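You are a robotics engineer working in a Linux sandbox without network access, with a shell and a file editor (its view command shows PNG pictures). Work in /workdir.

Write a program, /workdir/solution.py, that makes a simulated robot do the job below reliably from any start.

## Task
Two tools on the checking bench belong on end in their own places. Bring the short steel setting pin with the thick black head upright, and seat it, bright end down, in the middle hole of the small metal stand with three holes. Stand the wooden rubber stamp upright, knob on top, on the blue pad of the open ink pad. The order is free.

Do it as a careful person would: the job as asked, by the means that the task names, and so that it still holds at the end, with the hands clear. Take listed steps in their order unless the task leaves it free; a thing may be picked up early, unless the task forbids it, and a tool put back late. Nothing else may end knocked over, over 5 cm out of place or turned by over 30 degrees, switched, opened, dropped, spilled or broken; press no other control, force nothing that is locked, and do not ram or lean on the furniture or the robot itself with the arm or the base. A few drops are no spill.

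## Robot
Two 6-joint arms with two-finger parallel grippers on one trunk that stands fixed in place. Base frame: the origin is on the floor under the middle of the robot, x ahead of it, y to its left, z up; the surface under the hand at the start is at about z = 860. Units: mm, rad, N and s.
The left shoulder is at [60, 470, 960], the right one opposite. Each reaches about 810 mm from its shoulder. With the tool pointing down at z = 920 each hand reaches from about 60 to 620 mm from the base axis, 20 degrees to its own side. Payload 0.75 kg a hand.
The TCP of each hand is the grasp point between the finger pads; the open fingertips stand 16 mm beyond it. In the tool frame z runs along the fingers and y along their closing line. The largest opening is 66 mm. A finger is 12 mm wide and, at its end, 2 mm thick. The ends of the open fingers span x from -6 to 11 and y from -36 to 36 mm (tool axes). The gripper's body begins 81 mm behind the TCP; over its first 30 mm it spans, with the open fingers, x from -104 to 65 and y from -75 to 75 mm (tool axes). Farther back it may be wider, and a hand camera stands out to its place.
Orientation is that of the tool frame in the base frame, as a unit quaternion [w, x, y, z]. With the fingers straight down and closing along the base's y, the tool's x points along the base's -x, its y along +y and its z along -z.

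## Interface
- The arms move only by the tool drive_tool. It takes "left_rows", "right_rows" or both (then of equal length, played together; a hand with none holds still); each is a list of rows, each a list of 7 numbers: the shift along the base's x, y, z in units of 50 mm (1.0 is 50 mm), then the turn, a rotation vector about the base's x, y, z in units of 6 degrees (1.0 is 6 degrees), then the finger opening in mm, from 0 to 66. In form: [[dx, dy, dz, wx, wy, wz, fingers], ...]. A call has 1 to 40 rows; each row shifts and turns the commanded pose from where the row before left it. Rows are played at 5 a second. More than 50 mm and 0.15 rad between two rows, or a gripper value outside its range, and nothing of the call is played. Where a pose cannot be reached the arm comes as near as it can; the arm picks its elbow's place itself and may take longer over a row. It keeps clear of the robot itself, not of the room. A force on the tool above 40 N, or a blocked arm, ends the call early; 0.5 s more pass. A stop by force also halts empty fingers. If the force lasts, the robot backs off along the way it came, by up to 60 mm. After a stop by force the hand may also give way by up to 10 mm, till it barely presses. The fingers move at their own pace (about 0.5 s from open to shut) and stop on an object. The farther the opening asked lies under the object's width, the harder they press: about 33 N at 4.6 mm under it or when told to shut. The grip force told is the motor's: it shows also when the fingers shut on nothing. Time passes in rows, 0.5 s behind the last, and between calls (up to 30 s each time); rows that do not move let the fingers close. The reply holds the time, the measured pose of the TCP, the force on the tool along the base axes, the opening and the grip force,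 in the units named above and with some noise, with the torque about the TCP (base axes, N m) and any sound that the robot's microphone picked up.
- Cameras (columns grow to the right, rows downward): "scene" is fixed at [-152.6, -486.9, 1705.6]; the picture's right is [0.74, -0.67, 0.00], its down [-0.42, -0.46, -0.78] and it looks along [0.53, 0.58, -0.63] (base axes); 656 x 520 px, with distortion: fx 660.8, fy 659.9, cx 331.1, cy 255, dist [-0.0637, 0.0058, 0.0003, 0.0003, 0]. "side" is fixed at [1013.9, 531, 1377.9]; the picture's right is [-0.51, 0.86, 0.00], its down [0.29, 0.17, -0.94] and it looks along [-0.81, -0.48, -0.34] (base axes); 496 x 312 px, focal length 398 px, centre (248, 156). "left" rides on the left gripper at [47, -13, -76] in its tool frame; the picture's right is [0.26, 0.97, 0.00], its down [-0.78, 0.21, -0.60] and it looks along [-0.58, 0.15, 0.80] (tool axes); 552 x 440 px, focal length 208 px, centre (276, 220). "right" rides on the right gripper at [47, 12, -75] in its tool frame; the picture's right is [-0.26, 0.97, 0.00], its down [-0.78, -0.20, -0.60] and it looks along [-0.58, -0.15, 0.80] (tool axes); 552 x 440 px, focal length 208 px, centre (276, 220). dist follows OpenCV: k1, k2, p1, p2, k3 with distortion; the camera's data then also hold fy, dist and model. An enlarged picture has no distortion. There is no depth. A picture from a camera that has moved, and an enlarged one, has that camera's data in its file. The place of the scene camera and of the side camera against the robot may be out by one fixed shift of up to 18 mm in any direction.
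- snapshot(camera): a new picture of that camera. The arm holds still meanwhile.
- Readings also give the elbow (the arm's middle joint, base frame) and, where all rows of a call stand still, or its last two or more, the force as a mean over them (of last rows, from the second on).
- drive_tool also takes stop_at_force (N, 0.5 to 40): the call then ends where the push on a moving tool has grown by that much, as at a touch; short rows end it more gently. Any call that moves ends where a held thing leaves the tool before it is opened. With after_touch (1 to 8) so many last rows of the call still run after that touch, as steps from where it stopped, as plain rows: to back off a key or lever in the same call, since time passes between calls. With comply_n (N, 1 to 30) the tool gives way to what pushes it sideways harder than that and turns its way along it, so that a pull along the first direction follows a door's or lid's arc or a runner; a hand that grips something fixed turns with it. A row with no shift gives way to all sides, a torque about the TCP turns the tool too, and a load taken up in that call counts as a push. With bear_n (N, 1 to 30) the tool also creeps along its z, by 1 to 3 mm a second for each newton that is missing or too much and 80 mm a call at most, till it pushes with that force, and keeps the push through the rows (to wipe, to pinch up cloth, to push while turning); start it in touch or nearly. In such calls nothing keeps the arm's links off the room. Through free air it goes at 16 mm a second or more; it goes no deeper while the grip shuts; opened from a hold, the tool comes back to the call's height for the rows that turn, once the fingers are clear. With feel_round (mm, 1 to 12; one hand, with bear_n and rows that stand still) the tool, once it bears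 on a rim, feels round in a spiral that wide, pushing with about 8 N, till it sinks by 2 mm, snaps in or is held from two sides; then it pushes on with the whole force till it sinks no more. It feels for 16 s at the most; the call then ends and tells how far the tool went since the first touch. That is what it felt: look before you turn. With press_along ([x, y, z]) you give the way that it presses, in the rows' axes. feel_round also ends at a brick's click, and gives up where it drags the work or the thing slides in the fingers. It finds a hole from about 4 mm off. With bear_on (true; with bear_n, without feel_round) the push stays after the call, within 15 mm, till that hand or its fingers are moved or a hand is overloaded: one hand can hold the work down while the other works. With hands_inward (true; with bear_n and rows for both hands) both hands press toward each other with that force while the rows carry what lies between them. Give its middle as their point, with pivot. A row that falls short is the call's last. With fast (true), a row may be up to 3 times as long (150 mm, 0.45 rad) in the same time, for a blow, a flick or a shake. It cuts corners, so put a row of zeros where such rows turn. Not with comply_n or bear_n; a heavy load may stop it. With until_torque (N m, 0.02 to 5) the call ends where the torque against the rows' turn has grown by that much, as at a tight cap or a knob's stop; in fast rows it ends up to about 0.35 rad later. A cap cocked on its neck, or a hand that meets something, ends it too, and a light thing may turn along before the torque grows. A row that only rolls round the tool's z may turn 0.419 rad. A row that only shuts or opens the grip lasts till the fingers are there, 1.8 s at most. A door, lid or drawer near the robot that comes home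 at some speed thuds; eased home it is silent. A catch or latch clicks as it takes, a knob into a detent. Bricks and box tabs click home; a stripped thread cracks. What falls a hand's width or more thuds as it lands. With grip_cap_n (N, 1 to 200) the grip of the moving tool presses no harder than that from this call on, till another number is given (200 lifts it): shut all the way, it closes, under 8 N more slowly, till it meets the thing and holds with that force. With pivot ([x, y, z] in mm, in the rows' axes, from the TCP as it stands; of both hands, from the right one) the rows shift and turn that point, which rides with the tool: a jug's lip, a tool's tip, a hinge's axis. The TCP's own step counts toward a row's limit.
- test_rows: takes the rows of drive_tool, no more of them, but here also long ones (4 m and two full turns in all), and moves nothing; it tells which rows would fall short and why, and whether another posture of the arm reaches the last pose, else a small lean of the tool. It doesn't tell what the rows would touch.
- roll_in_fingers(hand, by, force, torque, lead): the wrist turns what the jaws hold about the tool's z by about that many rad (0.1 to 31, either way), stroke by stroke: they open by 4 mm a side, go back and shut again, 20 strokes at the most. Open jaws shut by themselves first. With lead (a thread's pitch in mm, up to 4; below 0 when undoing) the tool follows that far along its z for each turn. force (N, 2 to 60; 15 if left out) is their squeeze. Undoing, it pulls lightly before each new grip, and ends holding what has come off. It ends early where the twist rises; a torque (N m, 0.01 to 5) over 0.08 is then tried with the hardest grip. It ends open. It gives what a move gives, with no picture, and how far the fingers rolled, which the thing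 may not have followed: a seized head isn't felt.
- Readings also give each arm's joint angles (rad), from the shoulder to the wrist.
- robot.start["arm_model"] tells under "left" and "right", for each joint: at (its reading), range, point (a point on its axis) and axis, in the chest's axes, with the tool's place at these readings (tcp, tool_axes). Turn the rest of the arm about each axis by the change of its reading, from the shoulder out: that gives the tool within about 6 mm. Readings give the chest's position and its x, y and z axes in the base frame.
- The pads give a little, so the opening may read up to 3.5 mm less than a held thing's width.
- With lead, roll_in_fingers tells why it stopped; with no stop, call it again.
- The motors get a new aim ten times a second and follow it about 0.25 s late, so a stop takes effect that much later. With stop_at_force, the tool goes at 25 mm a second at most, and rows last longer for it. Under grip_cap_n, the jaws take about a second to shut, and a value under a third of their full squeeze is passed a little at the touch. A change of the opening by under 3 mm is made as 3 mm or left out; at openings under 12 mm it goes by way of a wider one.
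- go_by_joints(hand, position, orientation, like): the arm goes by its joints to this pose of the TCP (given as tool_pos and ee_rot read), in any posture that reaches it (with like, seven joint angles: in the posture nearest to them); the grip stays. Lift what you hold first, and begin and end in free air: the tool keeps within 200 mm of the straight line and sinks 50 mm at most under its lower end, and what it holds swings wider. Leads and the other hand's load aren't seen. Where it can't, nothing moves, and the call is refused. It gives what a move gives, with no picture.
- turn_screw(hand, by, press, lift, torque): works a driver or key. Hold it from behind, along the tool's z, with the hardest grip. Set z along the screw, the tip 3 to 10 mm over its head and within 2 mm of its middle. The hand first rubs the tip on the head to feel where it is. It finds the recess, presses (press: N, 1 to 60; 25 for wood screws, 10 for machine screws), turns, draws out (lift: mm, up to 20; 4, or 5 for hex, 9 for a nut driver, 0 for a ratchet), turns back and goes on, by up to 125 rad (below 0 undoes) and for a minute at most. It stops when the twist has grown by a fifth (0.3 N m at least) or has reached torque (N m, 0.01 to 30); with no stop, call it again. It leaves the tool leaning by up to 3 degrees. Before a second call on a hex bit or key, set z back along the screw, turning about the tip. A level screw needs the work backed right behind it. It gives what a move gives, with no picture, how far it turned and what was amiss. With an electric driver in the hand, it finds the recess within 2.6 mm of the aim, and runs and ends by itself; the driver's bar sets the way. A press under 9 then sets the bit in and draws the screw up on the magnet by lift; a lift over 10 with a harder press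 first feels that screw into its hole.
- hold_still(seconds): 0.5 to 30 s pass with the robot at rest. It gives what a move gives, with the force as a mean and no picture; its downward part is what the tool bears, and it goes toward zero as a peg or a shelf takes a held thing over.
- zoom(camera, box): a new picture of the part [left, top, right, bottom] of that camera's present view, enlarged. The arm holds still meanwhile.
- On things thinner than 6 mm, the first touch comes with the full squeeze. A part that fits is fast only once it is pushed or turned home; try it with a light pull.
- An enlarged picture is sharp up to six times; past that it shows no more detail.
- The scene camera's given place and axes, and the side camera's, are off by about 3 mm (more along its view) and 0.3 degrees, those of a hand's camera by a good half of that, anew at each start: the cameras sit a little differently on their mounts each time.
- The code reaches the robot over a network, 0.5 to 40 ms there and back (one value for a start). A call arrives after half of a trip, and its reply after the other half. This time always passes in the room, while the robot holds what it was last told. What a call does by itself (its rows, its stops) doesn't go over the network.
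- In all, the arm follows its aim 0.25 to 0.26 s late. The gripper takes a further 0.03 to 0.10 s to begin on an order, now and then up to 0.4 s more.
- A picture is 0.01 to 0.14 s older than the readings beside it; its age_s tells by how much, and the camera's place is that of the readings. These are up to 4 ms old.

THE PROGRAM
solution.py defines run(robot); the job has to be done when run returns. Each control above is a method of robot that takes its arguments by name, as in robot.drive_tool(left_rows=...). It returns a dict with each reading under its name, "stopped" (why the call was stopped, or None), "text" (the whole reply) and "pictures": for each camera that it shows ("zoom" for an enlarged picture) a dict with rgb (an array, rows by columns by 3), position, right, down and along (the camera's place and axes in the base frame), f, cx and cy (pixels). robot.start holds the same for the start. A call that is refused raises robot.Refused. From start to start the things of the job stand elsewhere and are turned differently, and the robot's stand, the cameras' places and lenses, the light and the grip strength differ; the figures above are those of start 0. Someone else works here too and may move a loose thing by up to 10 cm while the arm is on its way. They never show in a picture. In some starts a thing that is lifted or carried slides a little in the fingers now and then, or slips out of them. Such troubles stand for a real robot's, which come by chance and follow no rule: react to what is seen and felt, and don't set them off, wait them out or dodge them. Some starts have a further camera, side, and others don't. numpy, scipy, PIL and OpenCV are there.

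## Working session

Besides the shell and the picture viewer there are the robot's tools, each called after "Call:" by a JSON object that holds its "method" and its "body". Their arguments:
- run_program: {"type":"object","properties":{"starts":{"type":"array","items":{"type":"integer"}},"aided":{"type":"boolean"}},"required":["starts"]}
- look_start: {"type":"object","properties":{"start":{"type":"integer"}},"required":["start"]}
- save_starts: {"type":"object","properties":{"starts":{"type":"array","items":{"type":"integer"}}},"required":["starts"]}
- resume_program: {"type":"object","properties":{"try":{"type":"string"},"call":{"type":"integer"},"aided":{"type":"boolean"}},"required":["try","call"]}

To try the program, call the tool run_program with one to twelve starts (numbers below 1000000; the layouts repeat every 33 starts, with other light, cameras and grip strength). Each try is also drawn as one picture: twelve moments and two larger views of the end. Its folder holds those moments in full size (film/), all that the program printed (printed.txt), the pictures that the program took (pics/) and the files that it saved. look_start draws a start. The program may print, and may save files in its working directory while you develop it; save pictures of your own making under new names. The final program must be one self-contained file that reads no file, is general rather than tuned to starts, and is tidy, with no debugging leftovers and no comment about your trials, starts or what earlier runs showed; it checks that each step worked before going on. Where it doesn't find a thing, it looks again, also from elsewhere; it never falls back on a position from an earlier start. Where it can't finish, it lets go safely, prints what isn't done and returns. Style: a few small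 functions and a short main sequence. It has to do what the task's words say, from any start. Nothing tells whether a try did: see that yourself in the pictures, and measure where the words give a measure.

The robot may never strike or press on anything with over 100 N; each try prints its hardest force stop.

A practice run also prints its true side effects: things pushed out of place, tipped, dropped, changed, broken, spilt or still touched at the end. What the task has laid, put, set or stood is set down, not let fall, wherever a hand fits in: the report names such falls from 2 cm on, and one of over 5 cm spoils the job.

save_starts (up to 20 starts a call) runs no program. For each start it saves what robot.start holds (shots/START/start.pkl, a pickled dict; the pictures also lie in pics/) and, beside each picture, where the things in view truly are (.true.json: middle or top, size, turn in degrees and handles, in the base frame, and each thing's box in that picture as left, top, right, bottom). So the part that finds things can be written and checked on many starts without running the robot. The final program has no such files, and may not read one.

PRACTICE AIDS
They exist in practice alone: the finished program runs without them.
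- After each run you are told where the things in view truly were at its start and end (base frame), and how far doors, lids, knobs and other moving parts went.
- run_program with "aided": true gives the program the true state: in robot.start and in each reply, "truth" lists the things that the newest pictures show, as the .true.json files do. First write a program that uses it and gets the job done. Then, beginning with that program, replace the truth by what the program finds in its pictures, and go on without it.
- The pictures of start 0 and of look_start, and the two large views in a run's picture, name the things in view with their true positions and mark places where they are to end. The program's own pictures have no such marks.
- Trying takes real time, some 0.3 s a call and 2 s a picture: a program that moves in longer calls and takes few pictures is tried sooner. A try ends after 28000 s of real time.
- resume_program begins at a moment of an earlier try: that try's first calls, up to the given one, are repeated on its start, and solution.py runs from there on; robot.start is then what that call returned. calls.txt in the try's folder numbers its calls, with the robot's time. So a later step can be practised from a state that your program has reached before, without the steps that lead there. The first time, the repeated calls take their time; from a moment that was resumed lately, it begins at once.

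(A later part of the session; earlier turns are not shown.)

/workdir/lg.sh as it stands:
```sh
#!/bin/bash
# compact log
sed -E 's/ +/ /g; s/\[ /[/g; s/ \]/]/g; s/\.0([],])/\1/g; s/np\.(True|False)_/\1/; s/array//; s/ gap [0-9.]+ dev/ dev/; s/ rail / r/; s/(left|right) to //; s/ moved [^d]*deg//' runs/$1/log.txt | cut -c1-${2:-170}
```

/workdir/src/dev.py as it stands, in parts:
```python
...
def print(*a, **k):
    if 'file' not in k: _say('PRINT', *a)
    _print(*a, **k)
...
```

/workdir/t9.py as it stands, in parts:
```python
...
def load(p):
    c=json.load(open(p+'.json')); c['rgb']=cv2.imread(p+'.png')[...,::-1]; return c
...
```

```bash
cd /workdir && ./lg.sh 018_start15 170 | grep -v 'fit#.*pin q' | grep -v 'fit#.*stand q' | awk 'f||/CONFIRMED.*pin True/{f=1;print}' | head -120
```

```text
[54 64.1] CONFIRMED right setting pin True
[55 68.8] swing [300. -470. 1150.] z [0. 0. -100.] q [0. -0.3 1.6 0. 1.9 0.] err [2.9 -0.7 7.9] r515.0 dev [-14. 17. -5. 13. 8. -12.]
[56 74.8] swing [439.6 29.8 1024.7] z [50. -0. -87.] q [-1. 0.6 0.9 0.4 1.4 -1.] err [-2. -1. -12.5] r515.0 dev [-3. 4. 5. 0. 11. 7.]
[58 74.8] fit#31 examine stamp q=0.50 c=[490.8 28.3 894.4] tilt 44 true [492, 20, 897] tilt 43 yaw -90.0
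[58 74.8] RAIL 511.0
[58 74.8] CONFIRMED left rubber stamp False
[58 74.8] PLAN ('left', 55)
[59 77.4] grip left 62 -> 61.9
[60 79.2] swing [494.2 42. 968.6] z [18. -22. -96.] q [-0.8 0.8 0.7 -0. 1.4 -0.6] err [-0.6 0.4 -13.8] r511.0 dev [-10. -9. 33. 20. -8. -14.]
[61 79.2] fit#32 track stamp q=0.52 c=[491.8 24.8 896.5] tilt 46 true [492, 20, 897] tilt 43 yaw -90.0
[62 82.7] move [502.5 30.7 941.7] err [0.7 0.7 -5.6] 0.6deg F [-24.1 22.4 -5.5] dev [-5. -31. 79. 9. -40. -6.]
[63 82.7] fit#33 track stamp q=0.54 c=[492.3 24.8 897.] tilt 47 true [492, 20, 897] tilt 43 yaw -90.0
[63 82.7] PRINT the left arm cannot reach on from here
[64 85.1] grip left 66 -> 66.1
[64 85.1] PRINT the left arm cannot reach on from here
[65 87] swing [431. 24.8 1023.3] z [50. -0. -87.] q [-1. 0.6 0.9 0.4 1.4 -1.] err [4.1 -4.5 -5.] r511.0 dev [-1. 47. -6. -0. 5. 3.]
[67 87] fit#34 examine stamp q=0.50 c=[490.6 28.9 894.5] tilt 43 true [492, 20, 897] tilt 43 yaw -90.0
[67 87] RAIL 511.0
[67 87] CONFIRMED left rubber stamp False
[67 87] PLAN ('left', 55)
[68 89.7] grip left 62 -> 61.9
[69 91.6] swing [493.6 42. 968.8] z [18. -21. -96.] q [-0.8 0.8 0.7 -0. 1.4 -0.6] err [-0.6 1.2 5.4] r511.0 dev [-6. -8. 31. 14. -13. -8.]
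[70 91.6] fit#35 track stamp q=0.51 c=[491.3 24.4 896.1] tilt 46 true [492, 20, 897] tilt 43 yaw -90.0
[70 91.6] PRINT the left arm cannot reach on from here
[71 93.8] swing [429.9 24.4 1022.3] z [50. -0. -87.] q [-1. 0.6 0.9 0.5 1.4 -1.] err [0.9 -2.2 -4.2] r511.0 dev [-1. 39. 11. -0. -12. 1.]
[73 93.8] fit#36 examine stamp q=0.50 c=[491.1 29. 894.3] tilt 44 true [492, 20, 897] tilt 43 yaw -90.0
[73 93.8] RAIL 511.0
[73 93.8] CONFIRMED left rubber stamp False
[73 93.8] PLAN None
[73 93.8] PLAN ('left', 80)
[74 96.2] grip left 62 -> 61.9
[75 97.8] swing [469.2 29. 958.7] z [59. 0. -80.] q [-1. 0.7 1. 0.6 1.1 -1.2] err [-2.8 0.5 5.1] r511.0 dev [-9. -9. 19. 9. -4. -12.]
[76 97.8] fit#37 track stamp q=0.50 c=[493.7 28. 894.2] tilt 43 true [492, 20, 897] tilt 43 yaw -90.0
[77 100.2] move [489. 28.7 934.4] err [-0.1 3. -5.7] 1.2deg F [-16.1 19.8 -1.] dev [-7. 1. 17. 5. 10. -9.]
[78 100.2] fit#38 track stamp q=0.53 c=[494.2 27.4 895.3] tilt 43 true [492, 20, 897] tilt 43 yaw -90.0
[79 102] move [500. 27.7 922.] err [0.7 -0.1 -4.9] 0.5deg F [-15.6 20.8 -2.] dev [-6. -1. 20. 5. 4. -6.]
[80 102] fit#39 track stamp q=0.51 c=[494.5 27. 895.8] tilt 43 true [492, 20, 897] tilt 43 yaw -90.0
[81 103.5] move [505.2 27.3 916.1] err [0.4 -0.6 -4.7] 0.2deg F [-8.9 9.5 3.] dev [-9. 1. 18. 13. 6. -17.]
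[82 103.5] fit#40 track stamp q=0.48 c=[494.5 26.7 896.4] tilt 43 true [492, 20, 897] tilt 43 yaw -90.0
[83 104.8] move [505.1 27. 916.7] err [0.4 -0.2 -5.3] 0.5deg F [6.9 -12.9 -0.6] dev [-8. 35. 17. 11. 0. -11.]
[84 104.8] fit#41 track stamp q=0.47 c=[494.3 26.9 896.2] tilt 43 true [492, 20, 897] tilt 43 yaw -90.0
[85 106.3] move [504.9 27.3 916.4] err [0.6 -1.5 -4.7] 0.3deg F [18.7 -26.4 -0.5] dev [-9. 47. 5. 10. 3. -8.]
[86 106.3] fit#42 track stamp q=0.48 c=[494.2 26.9 896.3] tilt 43 true [492, 20, 897] tilt 43 yaw -90.0
[87 107.6] move [504.9 27.3 916.5] err [0.5 -0.7 -0.] 0.2deg F [15.6 -21. -3.2] dev [-9. 49. 2. 13. -0. -8.]
[88 107.6] fit#43 track stamp q=0.51 c=[494.2 26.9 896.2] tilt 43 true [492, 20, 897] tilt 43 yaw -90.0
[89 109.3] grip left 0 -> 29.9
[90 112] move [466.2 28. 961.9] err [0.9 2. 0.6] 0.4deg F [17.1 -22.7 -0.3] dev [-2. 39. 18. 9. -16. -10.]
[91 112] fit#44 track_load stamp q=0.35 c=[456.1 30.5 941.6] tilt 44 true [453, 23, 943] tilt 43 yaw -89.0
[91 112] HELD True [-0.1 1.4 6.8] axis [-99. 1. -16.] gap 29.9
[92 116.6] swing [355.8 145.6 957.] z [86. 48. -16.] q [-1.3 0.6 1.7 1.3 1.6 -2.3] err [-0.2 1.9 8.1] r511.0 dev [1. 3. -2. -0. 4. 1.]
[93 116.6] fit#45 track_load stamp q=0.27 c=[361.8 151.8 941.8] tilt 1 true [358, 143, 941] tilt 0 yaw -59.0
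[93 116.6] HELD True [0.1 0.3 8.1] axis [-99. -1. -15.] gap 29.9
[94 119] move [354. 146.3 936.4] err [-0.1 1.2 1.8] 0.4deg F [0.5 -4.2 4.7] dev [2. -0. -4. -5. 10. 7.]
[95 119.9] move [353.9 147.5 935.2] err [-0.5 -0.3 -0.1] 0.0deg F [1.5 -2.8 5.6] dev [0. 0. -5. -6. 11. 7.]
[96 120.9] move [353.9 147.5 932.1] err [-0.1 -0.2 -0.8] 0.4deg F [-0.8 -4.2 5.6] dev [-2. 1. -0. 0. 8. 4.]
[97 121.8] move [353.9 147.5 928.3] err [-0.1 0.2 -0.6] 0.5deg F [-1.9 8.7 4.8] dev [-3. 1. 10. 8. 8. 2.]
[98 122.8] move [353.9 147.5 924.7] err [-0.8 0.8 -0.5] 0.3deg F [-4.9 14.3 5.2] dev [-3. -1. 10. 3. 11. 7.]
[99 123.7] move [353.9 147.5 921.2] err [0.1 -0.4 2.9] 0.3deg F [-6.3 16. 10.1] dev [-3. -5. 7. 2. 15. 19.]
[100 124.7] move [353.9 147.5 921.1] err [0.4 -1.1 2.7] 0.5deg F [-3. 3.8 11.9] dev [-4. -8. 1. 9. 18. 30.]
[101 125.6] move [353.9 147.5 920.8] err [0.6 -1. 3.] 0.5deg F [-3. 2.9 14.6] dev [-4. -11. -2. 16. 23. 36.]
[102 126.3] EASE
[102 126.3] TOUCH True
[103 127.7] grip left 66 -> 65.9
[104 130.4] move [305.5 122.7 941.8] err [0.6 0.4 -3.4] 0.2deg F [0.9 2.5 -8.2] dev [1. 42. 11. 8. 4. -6.]
[105 136.2] swing [347.1 150.3 1040.1] z [17. 0. -98.] q [-0.9 0.2 1.4 0.1 1.4 -0.9] err [-1.6 -2.9 6.7] r511.0 dev [-10. -4. 8. 10. 3. -9.]
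[107 136.2] fit#46 examine stamp q=0.48 c=[352.8 149.5 899.7] tilt 2 true [356, 142, 899] tilt 0 yaw -64.0
[107 136.2] CONFIRMED left rubber stamp False
[107 136.2] PLAN ('left', 0)
[108 139.2] grip left 62 -> 61.7
[109 143.6] swing [352.4 148.3 982.7] z [1. 3. -100.] q [-0.8 0.3 1.4 0. 1.4 1.] err [1.6 1. -0.1] r511.0 dev [3. -3. 0. -12. -1. 2.]
[110 143.6] fit#47 track stamp q=0.61 c=[356.4 147.6 902.9] tilt 2 true [356, 142, 899] tilt 0 yaw -64.0
[111 145.6] move [358. 149.5 955.8] err [0.5 -0. 0.4] 0.3deg F [0.7 -1.1 5.5] dev [-0. -1. -7. -4. 11. -5.]
[112 145.6] fit#48 track stamp q=0.62 c=[356.7 146.7 901.] tilt 2 true [356, 142, 899] tilt 0 yaw -64.0
[113 147.3] move [358. 148. 937.] err [-0.1 0.3 -0.8] 0.4deg F [3.1 -2.3 7.2] dev [4. -5. -2. -8. 6. 5.]
[114 147.3] fit#49 track stamp q=0.60 c=[357.4 145.8 900.4] tilt 1 true [356, 142, 899] tilt 0 yaw -64.0
[115 148.6] move [358.4 146.6 928.4] err [0.7 -0.7 -1.2] 0.5deg F [-1.4 0.9 4.7] dev [7. -4. 4. -15. 2. 9.]
[116 148.6] fit#50 track stamp q=0.59 c=[357.8 146.1 901.2] tilt 2 true [356, 142, 899] tilt 0 yaw -64.0
[117 150.1] grip left 0 -> 29.7
[118 152.5] move [359.1 146. 971.9] err [-1.1 0.8 -7.] 0.9deg F [-0.5 0.7 -9.] dev [6. 40. 12. -13. -1. 9.]
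[119 152.5] fit#51 track_load stamp q=0.55 c=[358. 147. 939.7] tilt 3 true [356, 142, 937] tilt 1 yaw -63.0
[119 152.5] HELD True [1.1 1.2 3.2] axis [1. 1. -100.] gap 29.7
[120 155.2] swing [420. 254.2 1008.2] z [0. -0. -100.] q [-0.5 0.2 1.5 -0. 1.5 1.6] err [1.2 -1.5 4.4] r511.0 dev [3. 41. -13. -15. 10. -2.]
[122 155.2] fit#52 examine k pad q=0.47 c=[487. 214.8 866.3] tilt 1 true [490, 211, 874] tilt None yaw 110.0
[122 155.2] RAIL 512.0
[123 155.2] fit#53 track_load stamp q=0.52 c=[422.5 252.3 986.8] tilt 0 true [421, 249, 986] tilt 2 yaw -74.0
[123 155.2] HELD True [0.6 1.1 4.] axis [1. 1. -100.] gap 29.7
[124 158] swing [484. 222.6 983.5] z [-0. 1. -100.] q [-0.5 0.5 1.1 0. 1.5 1.8] err [-4.1 0.4 -2.4] r512.0 dev [-1. 6. 6. -13. 11. -1.]
[125 158] fit#54 track_load stamp q=0.58 c=[480.3 222.1 954.7] tilt 2 true [480, 220, 954] tilt 2 yaw -90.0
[125 158] HELD True [0.2 1. 4.2] axis [0. 1. -100.] gap 29.5
[125 158] fit#55 track k pad q=0.38 c=[489.2 212.5 868.2] tilt 2 true [490, 211, 874] tilt None yaw 110.0
[125 158] SIGHT (([5.7, 6.4, 40.1]), True)
[126 160.4] move [487.4 219.4 965.6] err [2.9 0.8 2.5] 0.5deg F [2.1 -1.9 4.6] dev [1. 7. -5. -9. 13. 1.]
[127 160.4] fit#56 track_load stamp q=0.59 c=[490.9 219.1 941.6] tilt 1 true [490, 217, 941] tilt 2 yaw -90.0
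[127 160.4] HELD True [-0.1 1. 4.6] axis [-0. 1. -100.] gap 29.7
[127 160.4] fit#57 track k pad q=0.40 c=[489.3 212.7 869.2] tilt 2 true [490, 211, 874] tilt None yaw 110.0
[127 160.4] SIGHT (([-1.7, -3.4, 26.3]), True)
[128 162.6] move [487.6 220.2 954.] err [2. 0.3 1.8] 0.4deg F [5. -3. 6.7] dev [1. 6. -11. -8. 12. 1.]
[129 163.5] move [489.6 220.5 952.8] err [-0.5 0.5 0.] 0.1deg F [4.6 -3.4 7.4] dev [0. 4. -9. -7. 14. 1.]
[130 164.4] move [489.6 220.5 949.8] err [-0.1 0.4 0.6] 0.1deg F [4.3 -3.1 6.5] dev [0. 4. -13. -6. 17. 1.]
[131 165.4] move [489.6 220.5 947.4] err [0.1 0.1 -0.6] 0.1deg F [4.1 -3.3 6.3] dev [0. 6. -14. -4. 18. 0.]
[132 166.3] move [489.6 220.5 943.8] err [-0.8 -0.3 -0.5] 0.4deg F [4.8 -2.9 7.1] dev [2. 4. -10. -12. 16. 2.]
[133 167.3] move [489.6 220.5 940.3] err [-0.8 0.4 0.3] 0.1deg F [-9.6 5.7 1.9] dev [2. 2. -10. -13. 18. 3.]
[134 168.2] move [489.6 220.5 937.6] err [0.3 0.2 2.6] 0.1deg F [3.2 -1.6 10.6] dev [2. -0. -19. -12. 24. 3.]
[135 169.2] move [489.6 220.5 937.2] err [0.8 0.4 2.4] 0.4deg F [13.5 -7.6 19.8] dev [3. -5. -19. -7. 22. 3.]
[136 170.1] move [489.6 220.5 936.6] err [1. 0.2 3.] 0.5deg F [-8.2 4.8 11.6] dev [4. -11. -20. -6. 20. 3.]
[137 170.8] EASE
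[137 170.8] TOUCH True
[138 170.8] fit#58 track_load stamp q=0.52 c=[489.9 219. 913.] tilt 1 true [490, 217, 913] tilt 0 yaw -91.0
[138 170.8] HELD True [-0.6 0.9 4.6] axis [2. 1. -100.] gap 29.5
[138 170.8] fit#59 track k pad q=0.42 c=[490.2 213. 866.] tilt 2 true [490, 211, 874] tilt None yaw 110.0
[138 170.8] SIGHT (([-2.6, -0.5, 0.9]), True)
[139 173.2] grip left 66 -> 66.1
[140 176.2] move [490.7 220.7 1004.8] err [0.4 2.3 -8.5] 1.0deg F [-1. 1.4 -10.1] dev [5. 46. 5. -11. 8. 6.]
[141 177.4] swing [483.1 206. 1031.] z [-0. -0. -100.] q [-0.6 0.5 0.9 -0. 1.7 1.8] err [1.7 1.1 1.5] r512.0 dev [9. 50. -6. -11. 14. 8.]
[142 177.4] fit#60 track k pad q=0.42 c=[487. 212.6 869.1] tilt 2 true [490, 211, 874] tilt None yaw 110.0
[142 177.4] fit#61 track stamp q=0.56 c=[487.7 220.2 914.2] tilt 2 true [489, 217, 913] tilt 0 yaw -91.0
[142 177.4] CONFIRMED left rubber stamp True
[143 183.4] swing [300. 470. 1150.] z [0. 0. -100.] q [0. -0.3 1.6 0. 1.9 0.] err [-3.5 -1.2 8.9] r512.0 dev [-12. 19. -11. 2. -2. -3.]
[144 183.4] CONFIRMED scene setting pin True
[145 183.4] fit#64 track k pad q=0.30 c=[503.2 214.4 877.8] tilt 1 true [490, 211, 874] tilt None yaw 110.0
```

```bash
cd /workdir && ./lg.sh 018_start30 150 | awk 'f||/CONFIRMED.*pin True/{f=1;print}' | grep -E 'SIGHT|PLAN|PRINT|CONF|TOUCH|RAIL|swing|pad q' | head -70
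```

```text
[72 81.5] CONFIRMED right setting pin True
[73 86.4] swing [300. -470. 1150.] z [0. 0. -100.] q [0. -0.3 1.6 0. 1.9 0.] err [0.9 3. 3.7] r517.0 dev [10. 19. 9. -9. -8. 11.]
[74 91.8] swing [452.9 86.1 1030.7] z [34. -0. -94.] q [-0.9 0.5 0.9 0.3 1.4 -0.9] err [-0.9 0.8 -13.9] r517.0 dev [-1. 0. 18. 5. 4. 1.]
[76 91.8] RAIL 532.0
[76 91.8] CONFIRMED left rubber stamp False
[76 91.8] PLAN ('left', 55)
[78 95.8] swing [500.8 93.1 973.8] z [21. -9. -97.] q [-0.7 0.7 0.8 0.1 1.4 -0.8] err [-1.5 -0.9 -10.5] r532.0 dev [-6. -7. 33. 12. -7. -10.]
[91 108.2] swing [443.4 89.9 982.9] z [64. 0. -77.] q [-1. 0.4 1.5 0.7 1. -1.3] err [1.4 -2.1 6.7] r532.0 dev [1. 39. -2. -3. 2. -1.]
[93 108.2] fit#54 examine k pad q=0.36 c=[535.4 160.8 885.6] tilt 3 true [522, 168, 874] tilt None yaw -167.0
[93 108.2] RAIL 549.0
[94 108.2] fit#55 examine k pad q=0.26 c=[551.1 174.9 870.5] tilt 3 true [522, 168, 874] tilt None yaw -167.0
[96 111.9] swing [520.1 154.4 1000.7] z [80. -4. -60.] q [-0.8 0.3 1.6 1. 0.7 -1.3] err [-1.4 -1.3 2.9] r549.0 dev [-7. 37. 1. 9. 4. -14.]
[97 111.9] fit#58 track k pad q=0.00 c=[536. 164.8 881.2] tilt 3 true [522, 168, 874] tilt None yaw -167.0
[97 111.9] SIGHT (([-1. , 1.9, 47.2]), False)
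[99 114.7] fit#60 track k pad q=0.00 c=[533.3 160.5 883.5] tilt 3 true [522, 168, 874] tilt None yaw -167.0
[99 114.7] SIGHT (([-0.6, 2.2, 28.3]), False)
[104 120.5] TOUCH True
[105 120.5] fit#62 track k pad q=0.00 c=[532.6 157.5 885.9] tilt 3 true [522, 168, 874] tilt None yaw -167.0
[105 120.5] SIGHT (([2.9, 1.6, 21.6]), False)
[107 123.2] fit#64 track k pad q=0.00 c=[535.7 162.6 880.6] tilt 3 true [522, 168, 874] tilt None yaw -167.0
[107 123.2] SIGHT (([0.1, 4.3, 38.9]), False)
[109 125.9] fit#66 track k pad q=0.00 c=[534.8 160.4 879.3] tilt 3 true [522, 168, 874] tilt None yaw -167.0
[109 125.9] SIGHT (([0.8, -1. , 29.9]), False)
[114 131.8] TOUCH True
[115 131.8] fit#68 track k pad q=0.00 c=[533.8 157.5 883.5] tilt 3 true [522, 168, 874] tilt None yaw -167.0
[115 131.8] SIGHT (([2.5, -0.5, 21.3]), False)
[117 134.4] fit#70 track k pad q=0.00 c=[532.9 162. 877.8] tilt 3 true [522, 168, 874] tilt None yaw -167.0
[117 134.4] SIGHT (([-0.3, 3.3, 41.3]), False)
[119 137] fit#72 track k pad q=0.00 c=[532.8 159.9 877.1] tilt 3 true [522, 168, 874] tilt None yaw -167.0
[119 137] SIGHT (([1.3, -2.2, 29.7]), False)
[124 142.8] TOUCH True
[125 142.8] fit#74 track k pad q=0.00 c=[532.1 156. 881.4] tilt 3 true [522, 168, 874] tilt None yaw -167.0
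[125 142.8] SIGHT (([2.2, -0.9, 20.4]), False)
[126 146.7] PRINT the stamp does not come to stand on the pad
[129 151] swing [433.9 100. 999.3] z [62. -17. -77.] q [-0.9 0.2 1.6 0.6 0.8 -1.] err [1.6 0.7 1.4] r549.0 dev [-1. 38. 14. 13. 0. -13.]
[131 151] fit#75 examine k pad q=0.28 c=[533.5 162.9 885.5] tilt 1 true [522, 168, 874] tilt None yaw -167.0
[131 151] RAIL 543.0
[132 151] fit#76 examine k pad q=0.24 c=[558.6 177.4 859.4] tilt 1 true [522, 168, 874] tilt None yaw -167.0
[134 154.6] swing [513.2 158.3 998.9] z [83. -15. -54.] q [-0.8 0.2 1.8 1.2 0.5 -1.6] err [-0. -2.2 5.1] r543.0 dev [-9. 2. -2. 8. 13. -16.]
[135 154.6] fit#79 track k pad q=0.00 c=[533.3 162.2 879.9] tilt 1 true [522, 168, 874] tilt None yaw -167.0
[135 154.6] SIGHT (([0.5, -1.9, 49.7]), False)
[137 159] fit#81 track k pad q=0.00 c=[536. 157.6 882.3] tilt 1 true [522, 168, 874] tilt None yaw -167.0
[137 159] SIGHT (([0.4, 0.8, 25.4]), False)
[142 164.6] TOUCH True
[143 164.6] fit#83 track k pad q=0.00 c=[535.1 156.7 883.4] tilt 1 true [522, 168, 874] tilt None yaw -167.0
[143 164.6] SIGHT (([1.5, 1.6, 19.8]), False)
[145 168.2] fit#85 track k pad q=0.00 c=[528.8 160.3 880.9] tilt 1 true [522, 168, 874] tilt None yaw -167.0
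[145 168.2] SIGHT (([0.7, 2.7, 41.9]), False)
[147 171] fit#87 track k pad q=0.00 c=[533.1 158.5 879.1] tilt 1 true [522, 168, 874] tilt None yaw -167.0
[147 171] SIGHT (([0.8, -1.7, 29.4]), False)
[152 177.5] TOUCH True
[153 177.5] fit#89 track k pad q=0.00 c=[534.6 156.4 882.9] tilt 1 true [522, 168, 874] tilt None yaw -167.0
[153 177.5] SIGHT (([1.6, -0.4, 19.7]), False)
[155 181.7] fit#91 track k pad q=0.00 c=[532.2 159.1 878.2] tilt 1 true [522, 168, 874] tilt None yaw -167.0
[155 181.7] SIGHT (([-1.8, 4.8, 31.7]), False)
[157 185.2] fit#93 track k pad q=0.00 c=[533.9 158.6 879.9] tilt 1 true [522, 168, 874] tilt None yaw -167.0
[157 185.2] SIGHT (([0.9, -0.4, 28.3]), False)
[162 191.9] TOUCH True
[163 191.9] fit#95 track k pad q=0.00 c=[533.6 155.7 881.6] tilt 1 true [522, 168, 874] tilt None yaw -167.0
[163 191.9] SIGHT (([2.1, -0.5, 19.4]), False)
[164 196.6] PRINT the stamp does not come to stand on the pad
[167 202.2] swing [431.6 297.3 955.] z [75. 44. -50.] q [-0.9 0.2 2.1 1.2 1.1 -2.4] err [1.8 -2.1 3.] r543.0 dev [-4. 2. -4. 2. 10. -5.]
[173 208] TOUCH True
[176 217.4] swing [419.9 298.9 1054.1] z [17. -0. -98.] q [-0.5 0. 1.6 0.1 1.4 -0.5] err [0.7 -0.1 0.9] r543.0 dev [-4. -8. 15. 4. -4. -7.]
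[179 217.4] CONFIRMED left rubber stamp False
[179 217.4] PLAN ('left', 15)
[181 226.2] swing [437.6 341. 982.5] z [-7. -10. -99.] q [-0.3 0.2 1.6 -0.1 1.4 1.8] err [1.3 0. 0.3] r543.0 dev [1. 2. -8. -5. 11. -2.]
[192 241.9] swing [474.3 235. 1020.5] z [33. 9. -94.] q [-0.6 0.2 1.4 0.3 1.3 -0.9] err [-0.5 -0.7 -0.7] r543.0 dev [-0. 1. 15. 2. 7. 5.]
[194 241.9] fit#104 examine k pad q=0.44 c=[532.3 180.3 859.6] tilt 1 true [522, 168, 874] tilt None yaw -167.0
[194 241.9] RAIL 525.0
```

```bash
cd /workdir && ./lg.sh 018_start12 150 | grep -E 'SIGHT|PLAN|PRINT|CONF|TOUCH|EASE|track_load g pin|track stand' | sed 's/moved.*deg//' | head -100 | cut -c1-120
```

```text
[8 6.1] CONFIRMED right setting pin False
[8 6.1] PLAN ('right', 55)
[21 26.7] fit#9 track_load g pin q=0.67 c=[449.7 -122.6 907.5] tilt 89 true [448, -118, 913] tilt 90 yaw -89.0
[25 34.2] fit#11 track_load g pin q=0.56 c=[368.6 -257.1 980.4] tilt 13 true [368, -253, 987] tilt 10 yaw 66.0
[27 37.1] fit#12 track_load g pin q=0.60 c=[426.8 -275.7 960.3] tilt 2 true [425, -269, 967] tilt 2 yaw 64.0
[27 37.1] fit#13 track stand q=0.52 c=[427.7 -276.7 871.2] tilt 2 true [430, -270, 879] tilt 0 yaw -90.0
[27 37.1] SIGHT (([1.7, 3.6, 55.5]), True)
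[29 39.9] fit#14 track_load g pin q=0.58 c=[430.8 -280.5 941.8] tilt 2 true [430, -273, 948] tilt 1 yaw 64.0
[29 39.9] fit#15 track stand q=0.59 c=[427.5 -276.8 872.5] tilt 3 true [430, -270, 879] tilt 0 yaw -90.0
[29 39.9] SIGHT (([-3.8, -0.4, 35.9]), True)
[31 41.6] fit#16 track_load g pin q=0.60 c=[430.1 -279.3 934.8] tilt 3 true [429, -272, 942] tilt 0 yaw 64.0
[31 41.6] fit#17 track stand q=0.63 c=[428. -277. 872.2] tilt 2 true [430, -270, 879] tilt 0 yaw -90.0
[31 41.6] SIGHT (([-1.8, 1.2, 29.1]), True)
[33 43.6] fit#18 track_load g pin q=0.60 c=[432.5 -276.6 931.9] tilt 2 true [431, -269, 938] tilt 1 yaw 64.0
[33 43.6] fit#19 track stand q=0.63 c=[428.3 -277.2 872.6] tilt 2 true [430, -270, 879] tilt 0 yaw -90.0
[33 43.6] SIGHT (([1.3, -1.9, 25.9]), True)
[35 45.2] fit#20 track_load g pin q=0.59 c=[432.2 -276.6 931.6] tilt 2 true [431, -268, 938] tilt 2 yaw 64.0
[35 45.2] fit#21 track stand q=0.64 c=[428.3 -277.5 872.3] tilt 2 true [430, -270, 879] tilt 0 yaw -90.0
[35 45.2] SIGHT (([1.4, -2.1, 25.9]), True)
[37 46.9] fit#22 track_load g pin q=0.60 c=[432.1 -276.3 931.5] tilt 2 true [431, -269, 938] tilt 2 yaw 64.0
[37 46.9] fit#23 track stand q=0.63 c=[428.5 -277.3 872.2] tilt 2 true [430, -270, 879] tilt 0 yaw -90.0
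[37 46.9] SIGHT (([1.4, -1.8, 25.9]), True)
[39 49.3] EASE
[41 51] fit#24 track_load g pin q=0.59 c=[429.4 -278.1 937.3] tilt 3 true [428, -271, 944] tilt 1 yaw 64.0
[41 51] fit#25 track stand q=0.61 c=[428. -276.8 872.2] tilt 2 true [430, -270, 879] tilt 0 yaw -90.0
[41 51] SIGHT (([-1.2, 1.6, 31.7]), True)
[43 52.7] fit#26 track_load g pin q=0.59 c=[431.6 -276.1 936.8] tilt 2 true [431, -268, 944] tilt 1 yaw 64.0
[43 52.7] fit#27 track stand q=0.61 c=[428. -277.1 872.4] tilt 2 true [430, -270, 879] tilt 0 yaw -90.0
[43 52.7] SIGHT (([1.5, -1.1, 31.1]), True)
[45 54.5] fit#28 track_load g pin q=0.59 c=[431.8 -276.4 935.1] tilt 2 true [431, -269, 942] tilt 1 yaw 64.0
[45 54.5] fit#29 track stand q=0.62 c=[428.1 -277. 872.5] tilt 2 true [430, -270, 879] tilt 0 yaw -90.0
[45 54.5] SIGHT (([1.2, -1.3, 29.3]), True)
[47 56.1] fit#30 track_load g pin q=0.60 c=[431.9 -276.4 931.8] tilt 2 true [431, -269, 938] tilt 1 yaw 64.0
[47 56.1] fit#31 track stand q=0.64 c=[427.9 -277.2 872.6] tilt 2 true [430, -270, 879] tilt 0 yaw -90.0
[47 56.1] SIGHT (([1.3, -1.7, 25.8]), True)
[49 57.7] fit#32 track_load g pin q=0.58 c=[432. -276.6 931.7] tilt 2 true [431, -269, 938] tilt 1 yaw 64.0
[49 57.7] fit#33 track stand q=0.64 c=[428. -277.3 872.5] tilt 2 true [430, -270, 879] tilt 0 yaw -90.0
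[49 57.7] SIGHT (([1.2, -1.8, 25.8]), True)
[51 59.3] fit#34 track_load g pin q=0.60 c=[432.7 -276.8 931.7] tilt 3 true [431, -269, 938] tilt 1 yaw 64.0
[51 59.3] fit#35 track stand q=0.64 c=[428.2 -277.3 872.6] tilt 2 true [430, -270, 879] tilt 0 yaw -90.0
[51 59.3] SIGHT (([1.1, -1.9, 25.8]), True)
[53 61.8] EASE
[55 63.4] fit#36 track_load g pin q=0.59 c=[431.4 -278.4 940.] tilt 2 true [430, -271, 947] tilt 1 yaw 64.0
[55 63.4] fit#37 track stand q=0.59 c=[427.9 -277.1 872.5] tilt 3 true [430, -270, 879] tilt 0 yaw -90.0
[55 63.4] SIGHT (([-1.1, -0.7, 34.2]), True)
[57 65.2] fit#38 track_load g pin q=0.59 c=[431.5 -277. 936.7] tilt 3 true [431, -269, 944] tilt 1 yaw 64.0
[57 65.2] fit#39 track stand q=0.61 c=[427.8 -277. 872.2] tilt 3 true [430, -270, 879] tilt 0 yaw -90.0
[57 65.2] SIGHT (([0.5, -0.8, 31.]), True)
[59 67] fit#40 track_load g pin q=0.60 c=[433.4 -276.1 934.6] tilt 3 true [432, -268, 941] tilt 1 yaw 64.0
[59 67] fit#41 track stand q=0.62 c=[428.3 -277.4 872.5] tilt 2 true [430, -270, 879] tilt 0 yaw -90.0
[59 67] SIGHT (([1.8, -2.3, 28.8]), True)
[61 68.7] fit#42 track_load g pin q=0.60 c=[431.9 -278.3 931.7] tilt 2 true [431, -270, 938] tilt 1 yaw 64.0
[61 68.7] fit#43 track stand q=0.64 c=[428.3 -277.5 872.5] tilt 2 true [430, -270, 879] tilt 0 yaw -90.0
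[61 68.7] SIGHT (([-0.4, -1.3, 25.8]), True)
[63 70.1] fit#44 track_load g pin q=0.58 c=[431.9 -278.4 931.5] tilt 2 true [430, -270, 938] tilt 2 yaw 64.0
[63 70.1] fit#45 track stand q=0.65 c=[428.3 -277.7 872.4] tilt 2 true [430, -270, 879] tilt 0 yaw -90.0
[63 70.1] SIGHT (([-0.6, -1.8, 25.7]), True)
[65 71.8] fit#46 track_load g pin q=0.58 c=[432.1 -278.1 931.4] tilt 2 true [431, -270, 938] tilt 1 yaw 65.0
[65 71.8] fit#47 track stand q=0.65 c=[428.6 -277.7 872.3] tilt 2 true [430, -270, 879] tilt 0 yaw -90.0
[65 71.8] SIGHT (([-0.3, -1.4, 25.7]), True)
[67 74.2] EASE
[69 76] fit#48 track_load g pin q=0.58 c=[429.5 -280.6 939.] tilt 3 true [428, -273, 946] tilt 1 yaw 64.0
[69 76] fit#49 track stand q=0.61 c=[428. -277.2 872.3] tilt 2 true [430, -270, 879] tilt 0 yaw -90.0
[69 76] SIGHT (([-3.5, 1.3, 33.2]), True)
[71 77.7] fit#50 track_load g pin q=0.59 c=[430.9 -276.7 935.9] tilt 3 true [430, -269, 943] tilt 0 yaw 64.0
[71 77.7] fit#51 track stand q=0.62 c=[428.3 -277.3 872.3] tilt 2 true [430, -270, 879] tilt 0 yaw -90.0
[71 77.7] SIGHT (([1.2, 0.6, 30.1]), True)
[73 79.6] fit#52 track_load g pin q=0.58 c=[434.6 -273.8 935.] tilt 2 true [433, -266, 942] tilt 2 yaw 64.0
[73 79.6] fit#53 track stand q=0.61 c=[428.4 -277.5 872.4] tilt 3 true [430, -270, 879] tilt 0 yaw -90.0
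[73 79.6] SIGHT (([4.4, -3.9, 29.2]), True)
[75 81.4] fit#54 track_load g pin q=0.60 c=[432.7 -276.6 931.8] tilt 2 true [431, -269, 938] tilt 1 yaw 64.0
[75 81.4] fit#55 track stand q=0.65 c=[428.6 -277.7 872.5] tilt 2 true [430, -270, 879] tilt 0 yaw -90.0
[75 81.4] SIGHT (([1.5, -2. , 25.9]), True)
[77 82.8] fit#56 track_load g pin q=0.57 c=[432.6 -277.1 931.6] tilt 2 true [431, -269, 938] tilt 1 yaw 64.0
[77 82.8] fit#57 track stand q=0.64 c=[428.7 -277.9 872.3] tilt 2 true [430, -270, 879] tilt 0 yaw -90.0
[77 82.8] SIGHT (([0.9, -2.1, 25.9]), True)
[79 84.2] fit#58 track_load g pin q=0.59 c=[432.7 -277.3 931.6] tilt 2 true [431, -269, 938] tilt 1 yaw 64.0
[79 84.2] fit#59 track stand q=0.65 c=[428.7 -277.9 872.4] tilt 2 true [430, -270, 879] tilt 0 yaw -90.0
[79 84.2] SIGHT (([0.9, -1.9, 25.8]), True)
[81 86.4] EASE
[82 87.9] PRINT the pin does not go into the hole
[88 92.4] fit#61 track_load g pin q=0.59 c=[349.9 -255.8 968.5] tilt 16 true [350, -251, 975] tilt 13 yaw 65.0
[90 95.1] fit#62 track_load g pin q=0.59 c=[430.5 -271.7 954.8] tilt 2 true [429, -265, 962] tilt 1 yaw 64.0
[90 95.1] fit#63 track stand q=0.56 c=[427.7 -277.7 871.6] tilt 2 true [429, -271, 879] tilt 0 yaw -90.0
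[90 95.1] SIGHT (([6.5, 0.4, 49.7]), True)
[92 97.3] fit#64 track_load g pin q=0.58 c=[432.4 -277.7 944.4] tilt 3 true [431, -270, 951] tilt 1 yaw 64.0
[92 97.3] fit#65 track stand q=0.59 c=[427.3 -278.1 872.3] tilt 3 true [429, -271, 879] tilt 0 yaw -90.0
[92 97.3] SIGHT (([1. , -1.9, 38.8]), True)
[94 99] fit#66 track_load g pin q=0.60 c=[432.3 -279.5 938.9] tilt 2 true [431, -272, 946] tilt 1 yaw 64.0
[94 99] fit#67 track stand q=0.60 c=[427.2 -278. 872.6] tilt 3 true [429, -271, 879] tilt 0 yaw -90.0
[94 99] SIGHT (([-1.4, -2.7, 33.]), True)
[96 100.9] fit#68 track_load g pin q=0.59 c=[430.6 -278.3 934.4] tilt 3 true [430, -270, 941] tilt 1 yaw 64.0
[96 100.9] fit#69 track stand q=0.63 c=[427. -278.4 872.3] tilt 3 true [429, -271, 879] tilt 0 yaw -90.0
[96 100.9] SIGHT (([0.6, -0.6, 28.8]), True)
[98 102.7] fit#70 track_load g pin q=0.57 c=[429. -278.5 931.8] tilt 3 true [428, -271, 939] tilt 0 yaw 64.0
[98 102.7] fit#71 track stand q=0.65 c=[427.8 -278.3 872.3] tilt 2 true [429, -271, 879] tilt 0 yaw -90.0
[98 102.7] SIGHT (([0.1, 1.4, 26.]), True)
[100 104.4] fit#72 track_load g pin q=0.56 c=[430.9 -280.2 925.3] tilt 2 true [429, -271, 932] tilt 1 yaw 64.0
[100 104.4] fit#73 track stand q=0.65 c=[427.9 -278.9 872.3] tilt 2 true [429, -271, 879] tilt 0 yaw -90.0
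[100 104.4] SIGHT (([-2.6, -3.2, 19.6]), True)
```

```bash
cd /workdir && export OMP_NUM_THREADS=1 && cat > t17.py <<'E'
import pickle,sys,numpy as np
np.set_printoptions(suppress=True,precision=0,linewidth=200,formatter={'float':lambda x:f'{x:4.0f}'})
P=pickle.load(open(f'runs/{sys.argv[1]}/plays.pkl','rb'))
for i,(side,q0,c0,C,q,loaded) in enumerate(P[int(sys.argv[2]):int(sys.argv[3])]):
    slack=C[0]-c0; change=C[-1]-C[0]
    print(i,len(C),'slack',slack*1e3,'want',change*1e3,'err',(q-q0-change)*1e3,'dev',(q-C[-1])*1e3)
E
python3 t17.py 018_start12 11 60
```

```text
0 6 slack [  -2    0    8    0   -6    0] want [ -19   37    2   -9  -32    1] err [  -4   -0   18  -21   -8   15] dev [  -2  -26   21   -9  -12   -2]
1 3 slack [   0    0    0    0   -6    4] want [   2   14   -3    1   -8   23] err [  -2    2    2    7    4   -6] dev [  -4  -24   23   -2   -2  -12]
2 4 slack [   0    2    8    0    0    0] want [   5   12   10  -38   -6   44] err [  -4   -1   -1   -3  -11    4] dev [  -9  -27   14   -5  -13   -7]
3 3 slack [   0    0    0   -3    0    4] want [   4    6    7   -7    6   13] err [   2   -3   -2   -9    4    8] dev [  -6  -30   12  -11  -10   -3]
4 3 slack [  -1    0    0    0   -2    0] want [  -4    4    1   14   -4  -13] err [   5   -3    0  -16    5   19] dev [  -1  -34   12  -27   -2   15]
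5 2 slack [   0    0   -2    0    0    0] want [  -3    5   -1   11   -4  -14] err [   2   -6    0  -10   -0    1] dev [   1  -40   15  -37   -2   16]
6 1 slack [   8  -30   -3  -33    8   26] want [   0    0    0    0    0    0] err [   1    1   -1   -3    2    5] dev [  -6   -9   17   -7   -8   -5]
7 6 slack [  -1  -17   -4    2    3   -2] want [  -5  -27  -23   54   17  -73] err [   4    8   10   -3   -1   10] dev [  -1   16   31  -12  -12    7]
8 3 slack [   0   34    8   -4   -6    4] want [  -2   11    4  -20  -11   30] err [  -1   -6   -6    9   -1  -14] dev [  -2  -23   17    1   -7  -11]
9 3 slack [   1    0    0    0   -0    0] want [   1    6    7  -10   -0   17] err [  -1   -4   -1   -3   -3    2] dev [  -4  -27   16   -1  -10   -9]
10 2 slack [  -1    0    0   -1   -4    2] want [  -1    6    3   -1   -2    4] err [   0    0    2   -9   -4   11] dev [  -3  -27   18   -9  -11   -0]
11 2 slack [   0    0    2    0    1    3] want [   0    6    3    1    1    2] err [   0   -5   -3   -4    1    1] dev [  -3  -32   13  -13  -10   -2]
12 2 slack [  -0    0    0    0   -1    0] want [  -0    5    3    3   -0    0] err [   0   -4    0  -15   -0    9] dev [  -2  -36   13  -28   -9    7]
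13 3 slack [   2    0    0   -4    3    4] want [   5    7    7  -12    5   20] err [  -3   -6   -5    5   -3  -10] dev [  -7  -42    8  -19  -15   -7]
14 1 slack [  -5  -32  -12  -12   -6   -5] want [   0    0    0    0    0    0] err [   0    1   -2    4    2   -5] dev [  -2   -9   18   -3   -7   -7]
15 5 slack [   1  -17   -4    2    3   -2] want [   1  -26  -16   33   19  -53] err [  -1    5    6   -4   -7    4] dev [  -4   13   29   -9  -17   -0]
16 3 slack [   0   34    8   -4   -6    4] want [   0    9    3   -6   -5   17] err [   0   -0   -4    4    4   -2] dev [  -4  -21   17   -1   -7   -7]
17 3 slack [   0    0    0    0    0    0] want [   3    8    9  -19   -4   23] err [  -3    1   -7    0   -4   -4] dev [  -7  -20   10   -1  -10  -11]
18 3 slack [   0    1    0    0    2    0] want [   4    5   10  -10    4   18] err [  -2   -3    4   -6   -3    4] dev [  -9  -25   14   -6  -16   -7]
19 2 slack [   0    0    4   -4   -3    4] want [   2    9    2   -5   -1   11] err [   1   -7    3  -10    3    5] dev [  -8  -32   13  -13  -10   -6]
20 3 slack [  -2    0   -4    0   -0    0] want [  -4    6   -6   20   -6  -14] err [   2   -7    5  -18    3    3] dev [  -4  -39   23  -31   -7   -3]
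21 2 slack [   0    0    0    0    0    4] want [  -1    9   -4    9   -1    5] err [  -1   -9    1   -1   -1   -3] dev [  -5  -48   24  -32   -7  -10]
22 1 slack [   3  -40   10  -28    6   -1] want [   0    0    0    0    0    0] err [   1    0    0   -2    1    2] dev [  -7   -8   14   -7  -12   -7]
23 6 slack [  -1  -17   -4    2    3   -2] want [  -1  -24  -24   46   18  -67] err [   0    1   15   -3   -3    4] dev [  -6   10   33  -12  -18   -0]
24 3 slack [  -0   34    0   -4   -6    4] want [  -1   12   -3  -10  -13   24] err [   1   -0   -5   11    3  -10] dev [  -5  -24   28    3   -9  -14]
25 4 slack [   3    0    3    0    0    0] want [   2   10   12  -35   -1   38] err [   0    3  -12   -4   -3    8] dev [  -7  -21   13   -1  -12   -6]
26 3 slack [  -2  -19    0    0    3    0] want [  -1   -1   10    8    2  -10] err [   2    1    4  -19   -2   20] dev [  -3   -1   18  -19  -16   14]
27 2 slack [   0   23    4    0   -3    2] want [  -1    5    2    4   -1    1] err [   2   -5   -2   -3    4   -4] dev [  -1  -29   11  -23  -10    7]
28 2 slack [   0    0    0    0    0   -2] want [  -3    4    1   10   -5   -1] err [   3   -3   -1  -11    6   -1] dev [   1  -32    9  -34   -4    9]
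29 2 slack [   0    0    0    0    0   -0] want [  -1    6    0    8   -2   -0] err [  -1   -7    0   -6   -3   -5] dev [  -0  -40   10  -40   -8    5]
30 1 slack [   4  -33   -7  -22    6   -7] want [   0    0    0    0    0    0] err [   1    0   -1    2    3   -2] dev [  -3   -7   16  -16  -10   10]
31 5 slack [  -1  -17   -4    2    3   -2] want [  -2  -25  -22   46   18  -61] err [  -1   -3   15    6   -4   -8] dev [  -3    7   35  -11  -17    4]
32 3 slack [   0    0    0    0    0    0] want [   0    0    0    0    0    0] err [   1    0   -3   -1    3    2] dev [  -2    8   33  -12  -14    5]
33 5 slack [   0   -2   -3    3    3   -2] want [   0  -40  -32   52   29  -84] err [  -1    6   -3    1   -0   -1] dev [  -3   16   32  -14  -18    7]
34 5 slack [   2    0   -2    1    0   -1] want [ 136 -122   -1  348  117 -189] err [   2  -10   -8    8   10   -9] dev [  -3    6   26   -7   -8   -1]
35 5 slack [  -1   24    0    0    0    0] want [-116  160   18 -398 -120  268] err [  -1   -3  -13   11   -2   -9] dev [  -2  -21   14    4  -10  -11]
36 5 slack [  -1    0    0    0   -2    0] want [ -17   13   27  -27  -29   28] err [  -3   -3    1   -6   -6    6] dev [  -5  -24   15   -3  -14   -4]
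37 3 slack [   0    0    1   -4    0    4] want [   5   13   10  -15    1   25] err [  -5   -3    0    1   -3   -4] dev [ -10  -27   14    3  -17  -12]
38 3 slack [  -2    0   -1    4   -6   -4] want [  -1    2   -0   16  -11   -7] err [   2    2    6  -16   -0   15] dev [  -6  -25   21  -18  -11    6]
39 3 slack [   3    2    7   -4    6    4] want [   4   10    6  -15    3   23] err [   2   -4   -2   14    5  -14] dev [  -7  -31   12    0  -12  -11]
40 3 slack [  -0    0    0    0   -1    0] want [  -1   12    6  -26   -6   30] err [   0    7    2    1    3    3] dev [  -6  -23   13    2   -8   -9]
41 5 slack [  -0    7    2    4    0   -1] want [ -23   10    3   41  -58  -18] err [   3    3    7  -11   -1    8] dev [  -3  -28   19  -14  -10    0]
42 2 slack [   0    3    7   -4   -1    4] want [   0    7    3   -9   -4   13] err [   0   -6   10   -7   -2    6] dev [  -3  -36   22  -16  -10    2]
43 2 slack [   0    0    0   -4   -2    4] want [  -0   13   -6   -3   -2    8] err [  -0   -9    6  -10    3   -2] dev [  -3  -45   27  -23   -5   -4]
44 2 slack [   0    0    0    0    0    0] want [   0    9   -6   10   -3    2] err [  -0   -6   -0   -5    2   -8] dev [  -4  -51   27  -28   -3  -12]
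45 2 slack [   1    0    0    0    0    0] want [   0    6    0    5   -3    9] err [  -0   -5   -2   -2    4   -3] dev [  -4  -56   25  -30    1  -15]
46 1 slack [   0  -37    7  -15   12  -16] want [   0    0    0    0    0    0] err [  -0   -1    1   -1   -2   -3] dev [  -5  -20   18  -16  -13   -3]
47 3 slack [   0    0    0    0    0    0] want [   0    0    0    0    0    0] err [   1    1   -2    2    2    2] dev [  -5  -19   17  -13  -11   -1]
48 12 slack [   2  -16   -1    4    5   -0] want [ 127 -145   -1  151  152 -118] err [   2    8    1   15    8   -6] dev [  -5    5   19   -2   -8   -7]
```

```bash
cd /workdir && export OMP_NUM_THREADS=1 && cat > t18.py <<'E'
import pickle,sys,glob,numpy as np
np.set_printoptions(suppress=True,precision=1,linewidth=200,formatter={'float':lambda x:f'{x:5.1f}'})
rows=[]
for f in sorted(glob.glob('runs/01[78]*/plays.pkl')):
    P=pickle.load(open(f,'rb'))
    out=[]
    for j in range(6):
        # jumps in dev at reversals of moves that are big enough to get through the band
        J=[];Sm=[]
        for a,b in zip(P,P[1:]):
            if a[0]!=b[0]: continue
            wa=(a[3][-1]-a[3][max(-4,-len(a[3]))])[j] if len(a[3])>1 else 0; ma=(a[4]-a[1])[j]; mb=(b[4]-b[1])[j]
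            if abs(b[4]-b[1]).max()>.15 or abs(ma)<.006 or abs(mb)<.006 or abs(a[4]-a[1]).max()>.15: continue
            d=((b[4]-b[3][-1])-(a[4]-a[3][-1]))[j]*1e3*-np.sign(mb)
            (J if ma*mb<0 else Sm).append(d)
        out.append(f'{np.median(J)/2 if J else np.nan:5.1f}±{np.std(J)/2 if J else 0:3.1f}({len(J):2d}) same {np.std(Sm):3.1f}')
    print(f[5:16],' | '.join(out))
E
python3 t18.py; cat runs/018_start12/calls.txt | sed -n 28,34p | cut -c1-600
```

```text
018_start12   nan±0.0( 0) same 2.4 |  17.2±0.1( 2) same 3.5 |   5.0±0.0( 1) same 4.7 |  -1.4±4.5( 7) same 8.4 |   1.5±2.5( 4) same 2.6 |   2.4±4.8( 8) same 10.2
018_start15   nan±0.0( 0) same 4.5 |   nan±0.0( 0) same 2.0 |   8.1±2.8( 3) same 2.9 |   1.6±2.1( 5) same 6.5 |   nan±0.0( 0) same 3.0 |   1.5±2.8( 4) same 8.5
018_start30   1.7±0.3( 2) same 0.6 |  17.2±15.1( 8) same 4.9 |   7.8±3.5( 8) same 5.8 |   2.2±4.2(22) same 10.5 |   2.8±2.4(15) same 4.8 |   2.8±4.3(23) same 7.9
018_start9/   1.7±0.0( 1) same 10.1 |  18.8±0.0( 1) same 5.5 |   8.8±1.2( 5) same 4.4 |   1.6±3.2( 5) same 6.6 |   3.1±2.4( 4) same 4.7 |   1.8±2.9( 2) same 10.1
28 39.9 s drive_tool
29 40.0 s zoom
30 41.6 s drive_tool
31 41.6 s zoom
32 43.6 s drive_tool
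33 43.6 s zoom
34 45.2 s drive_tool
```

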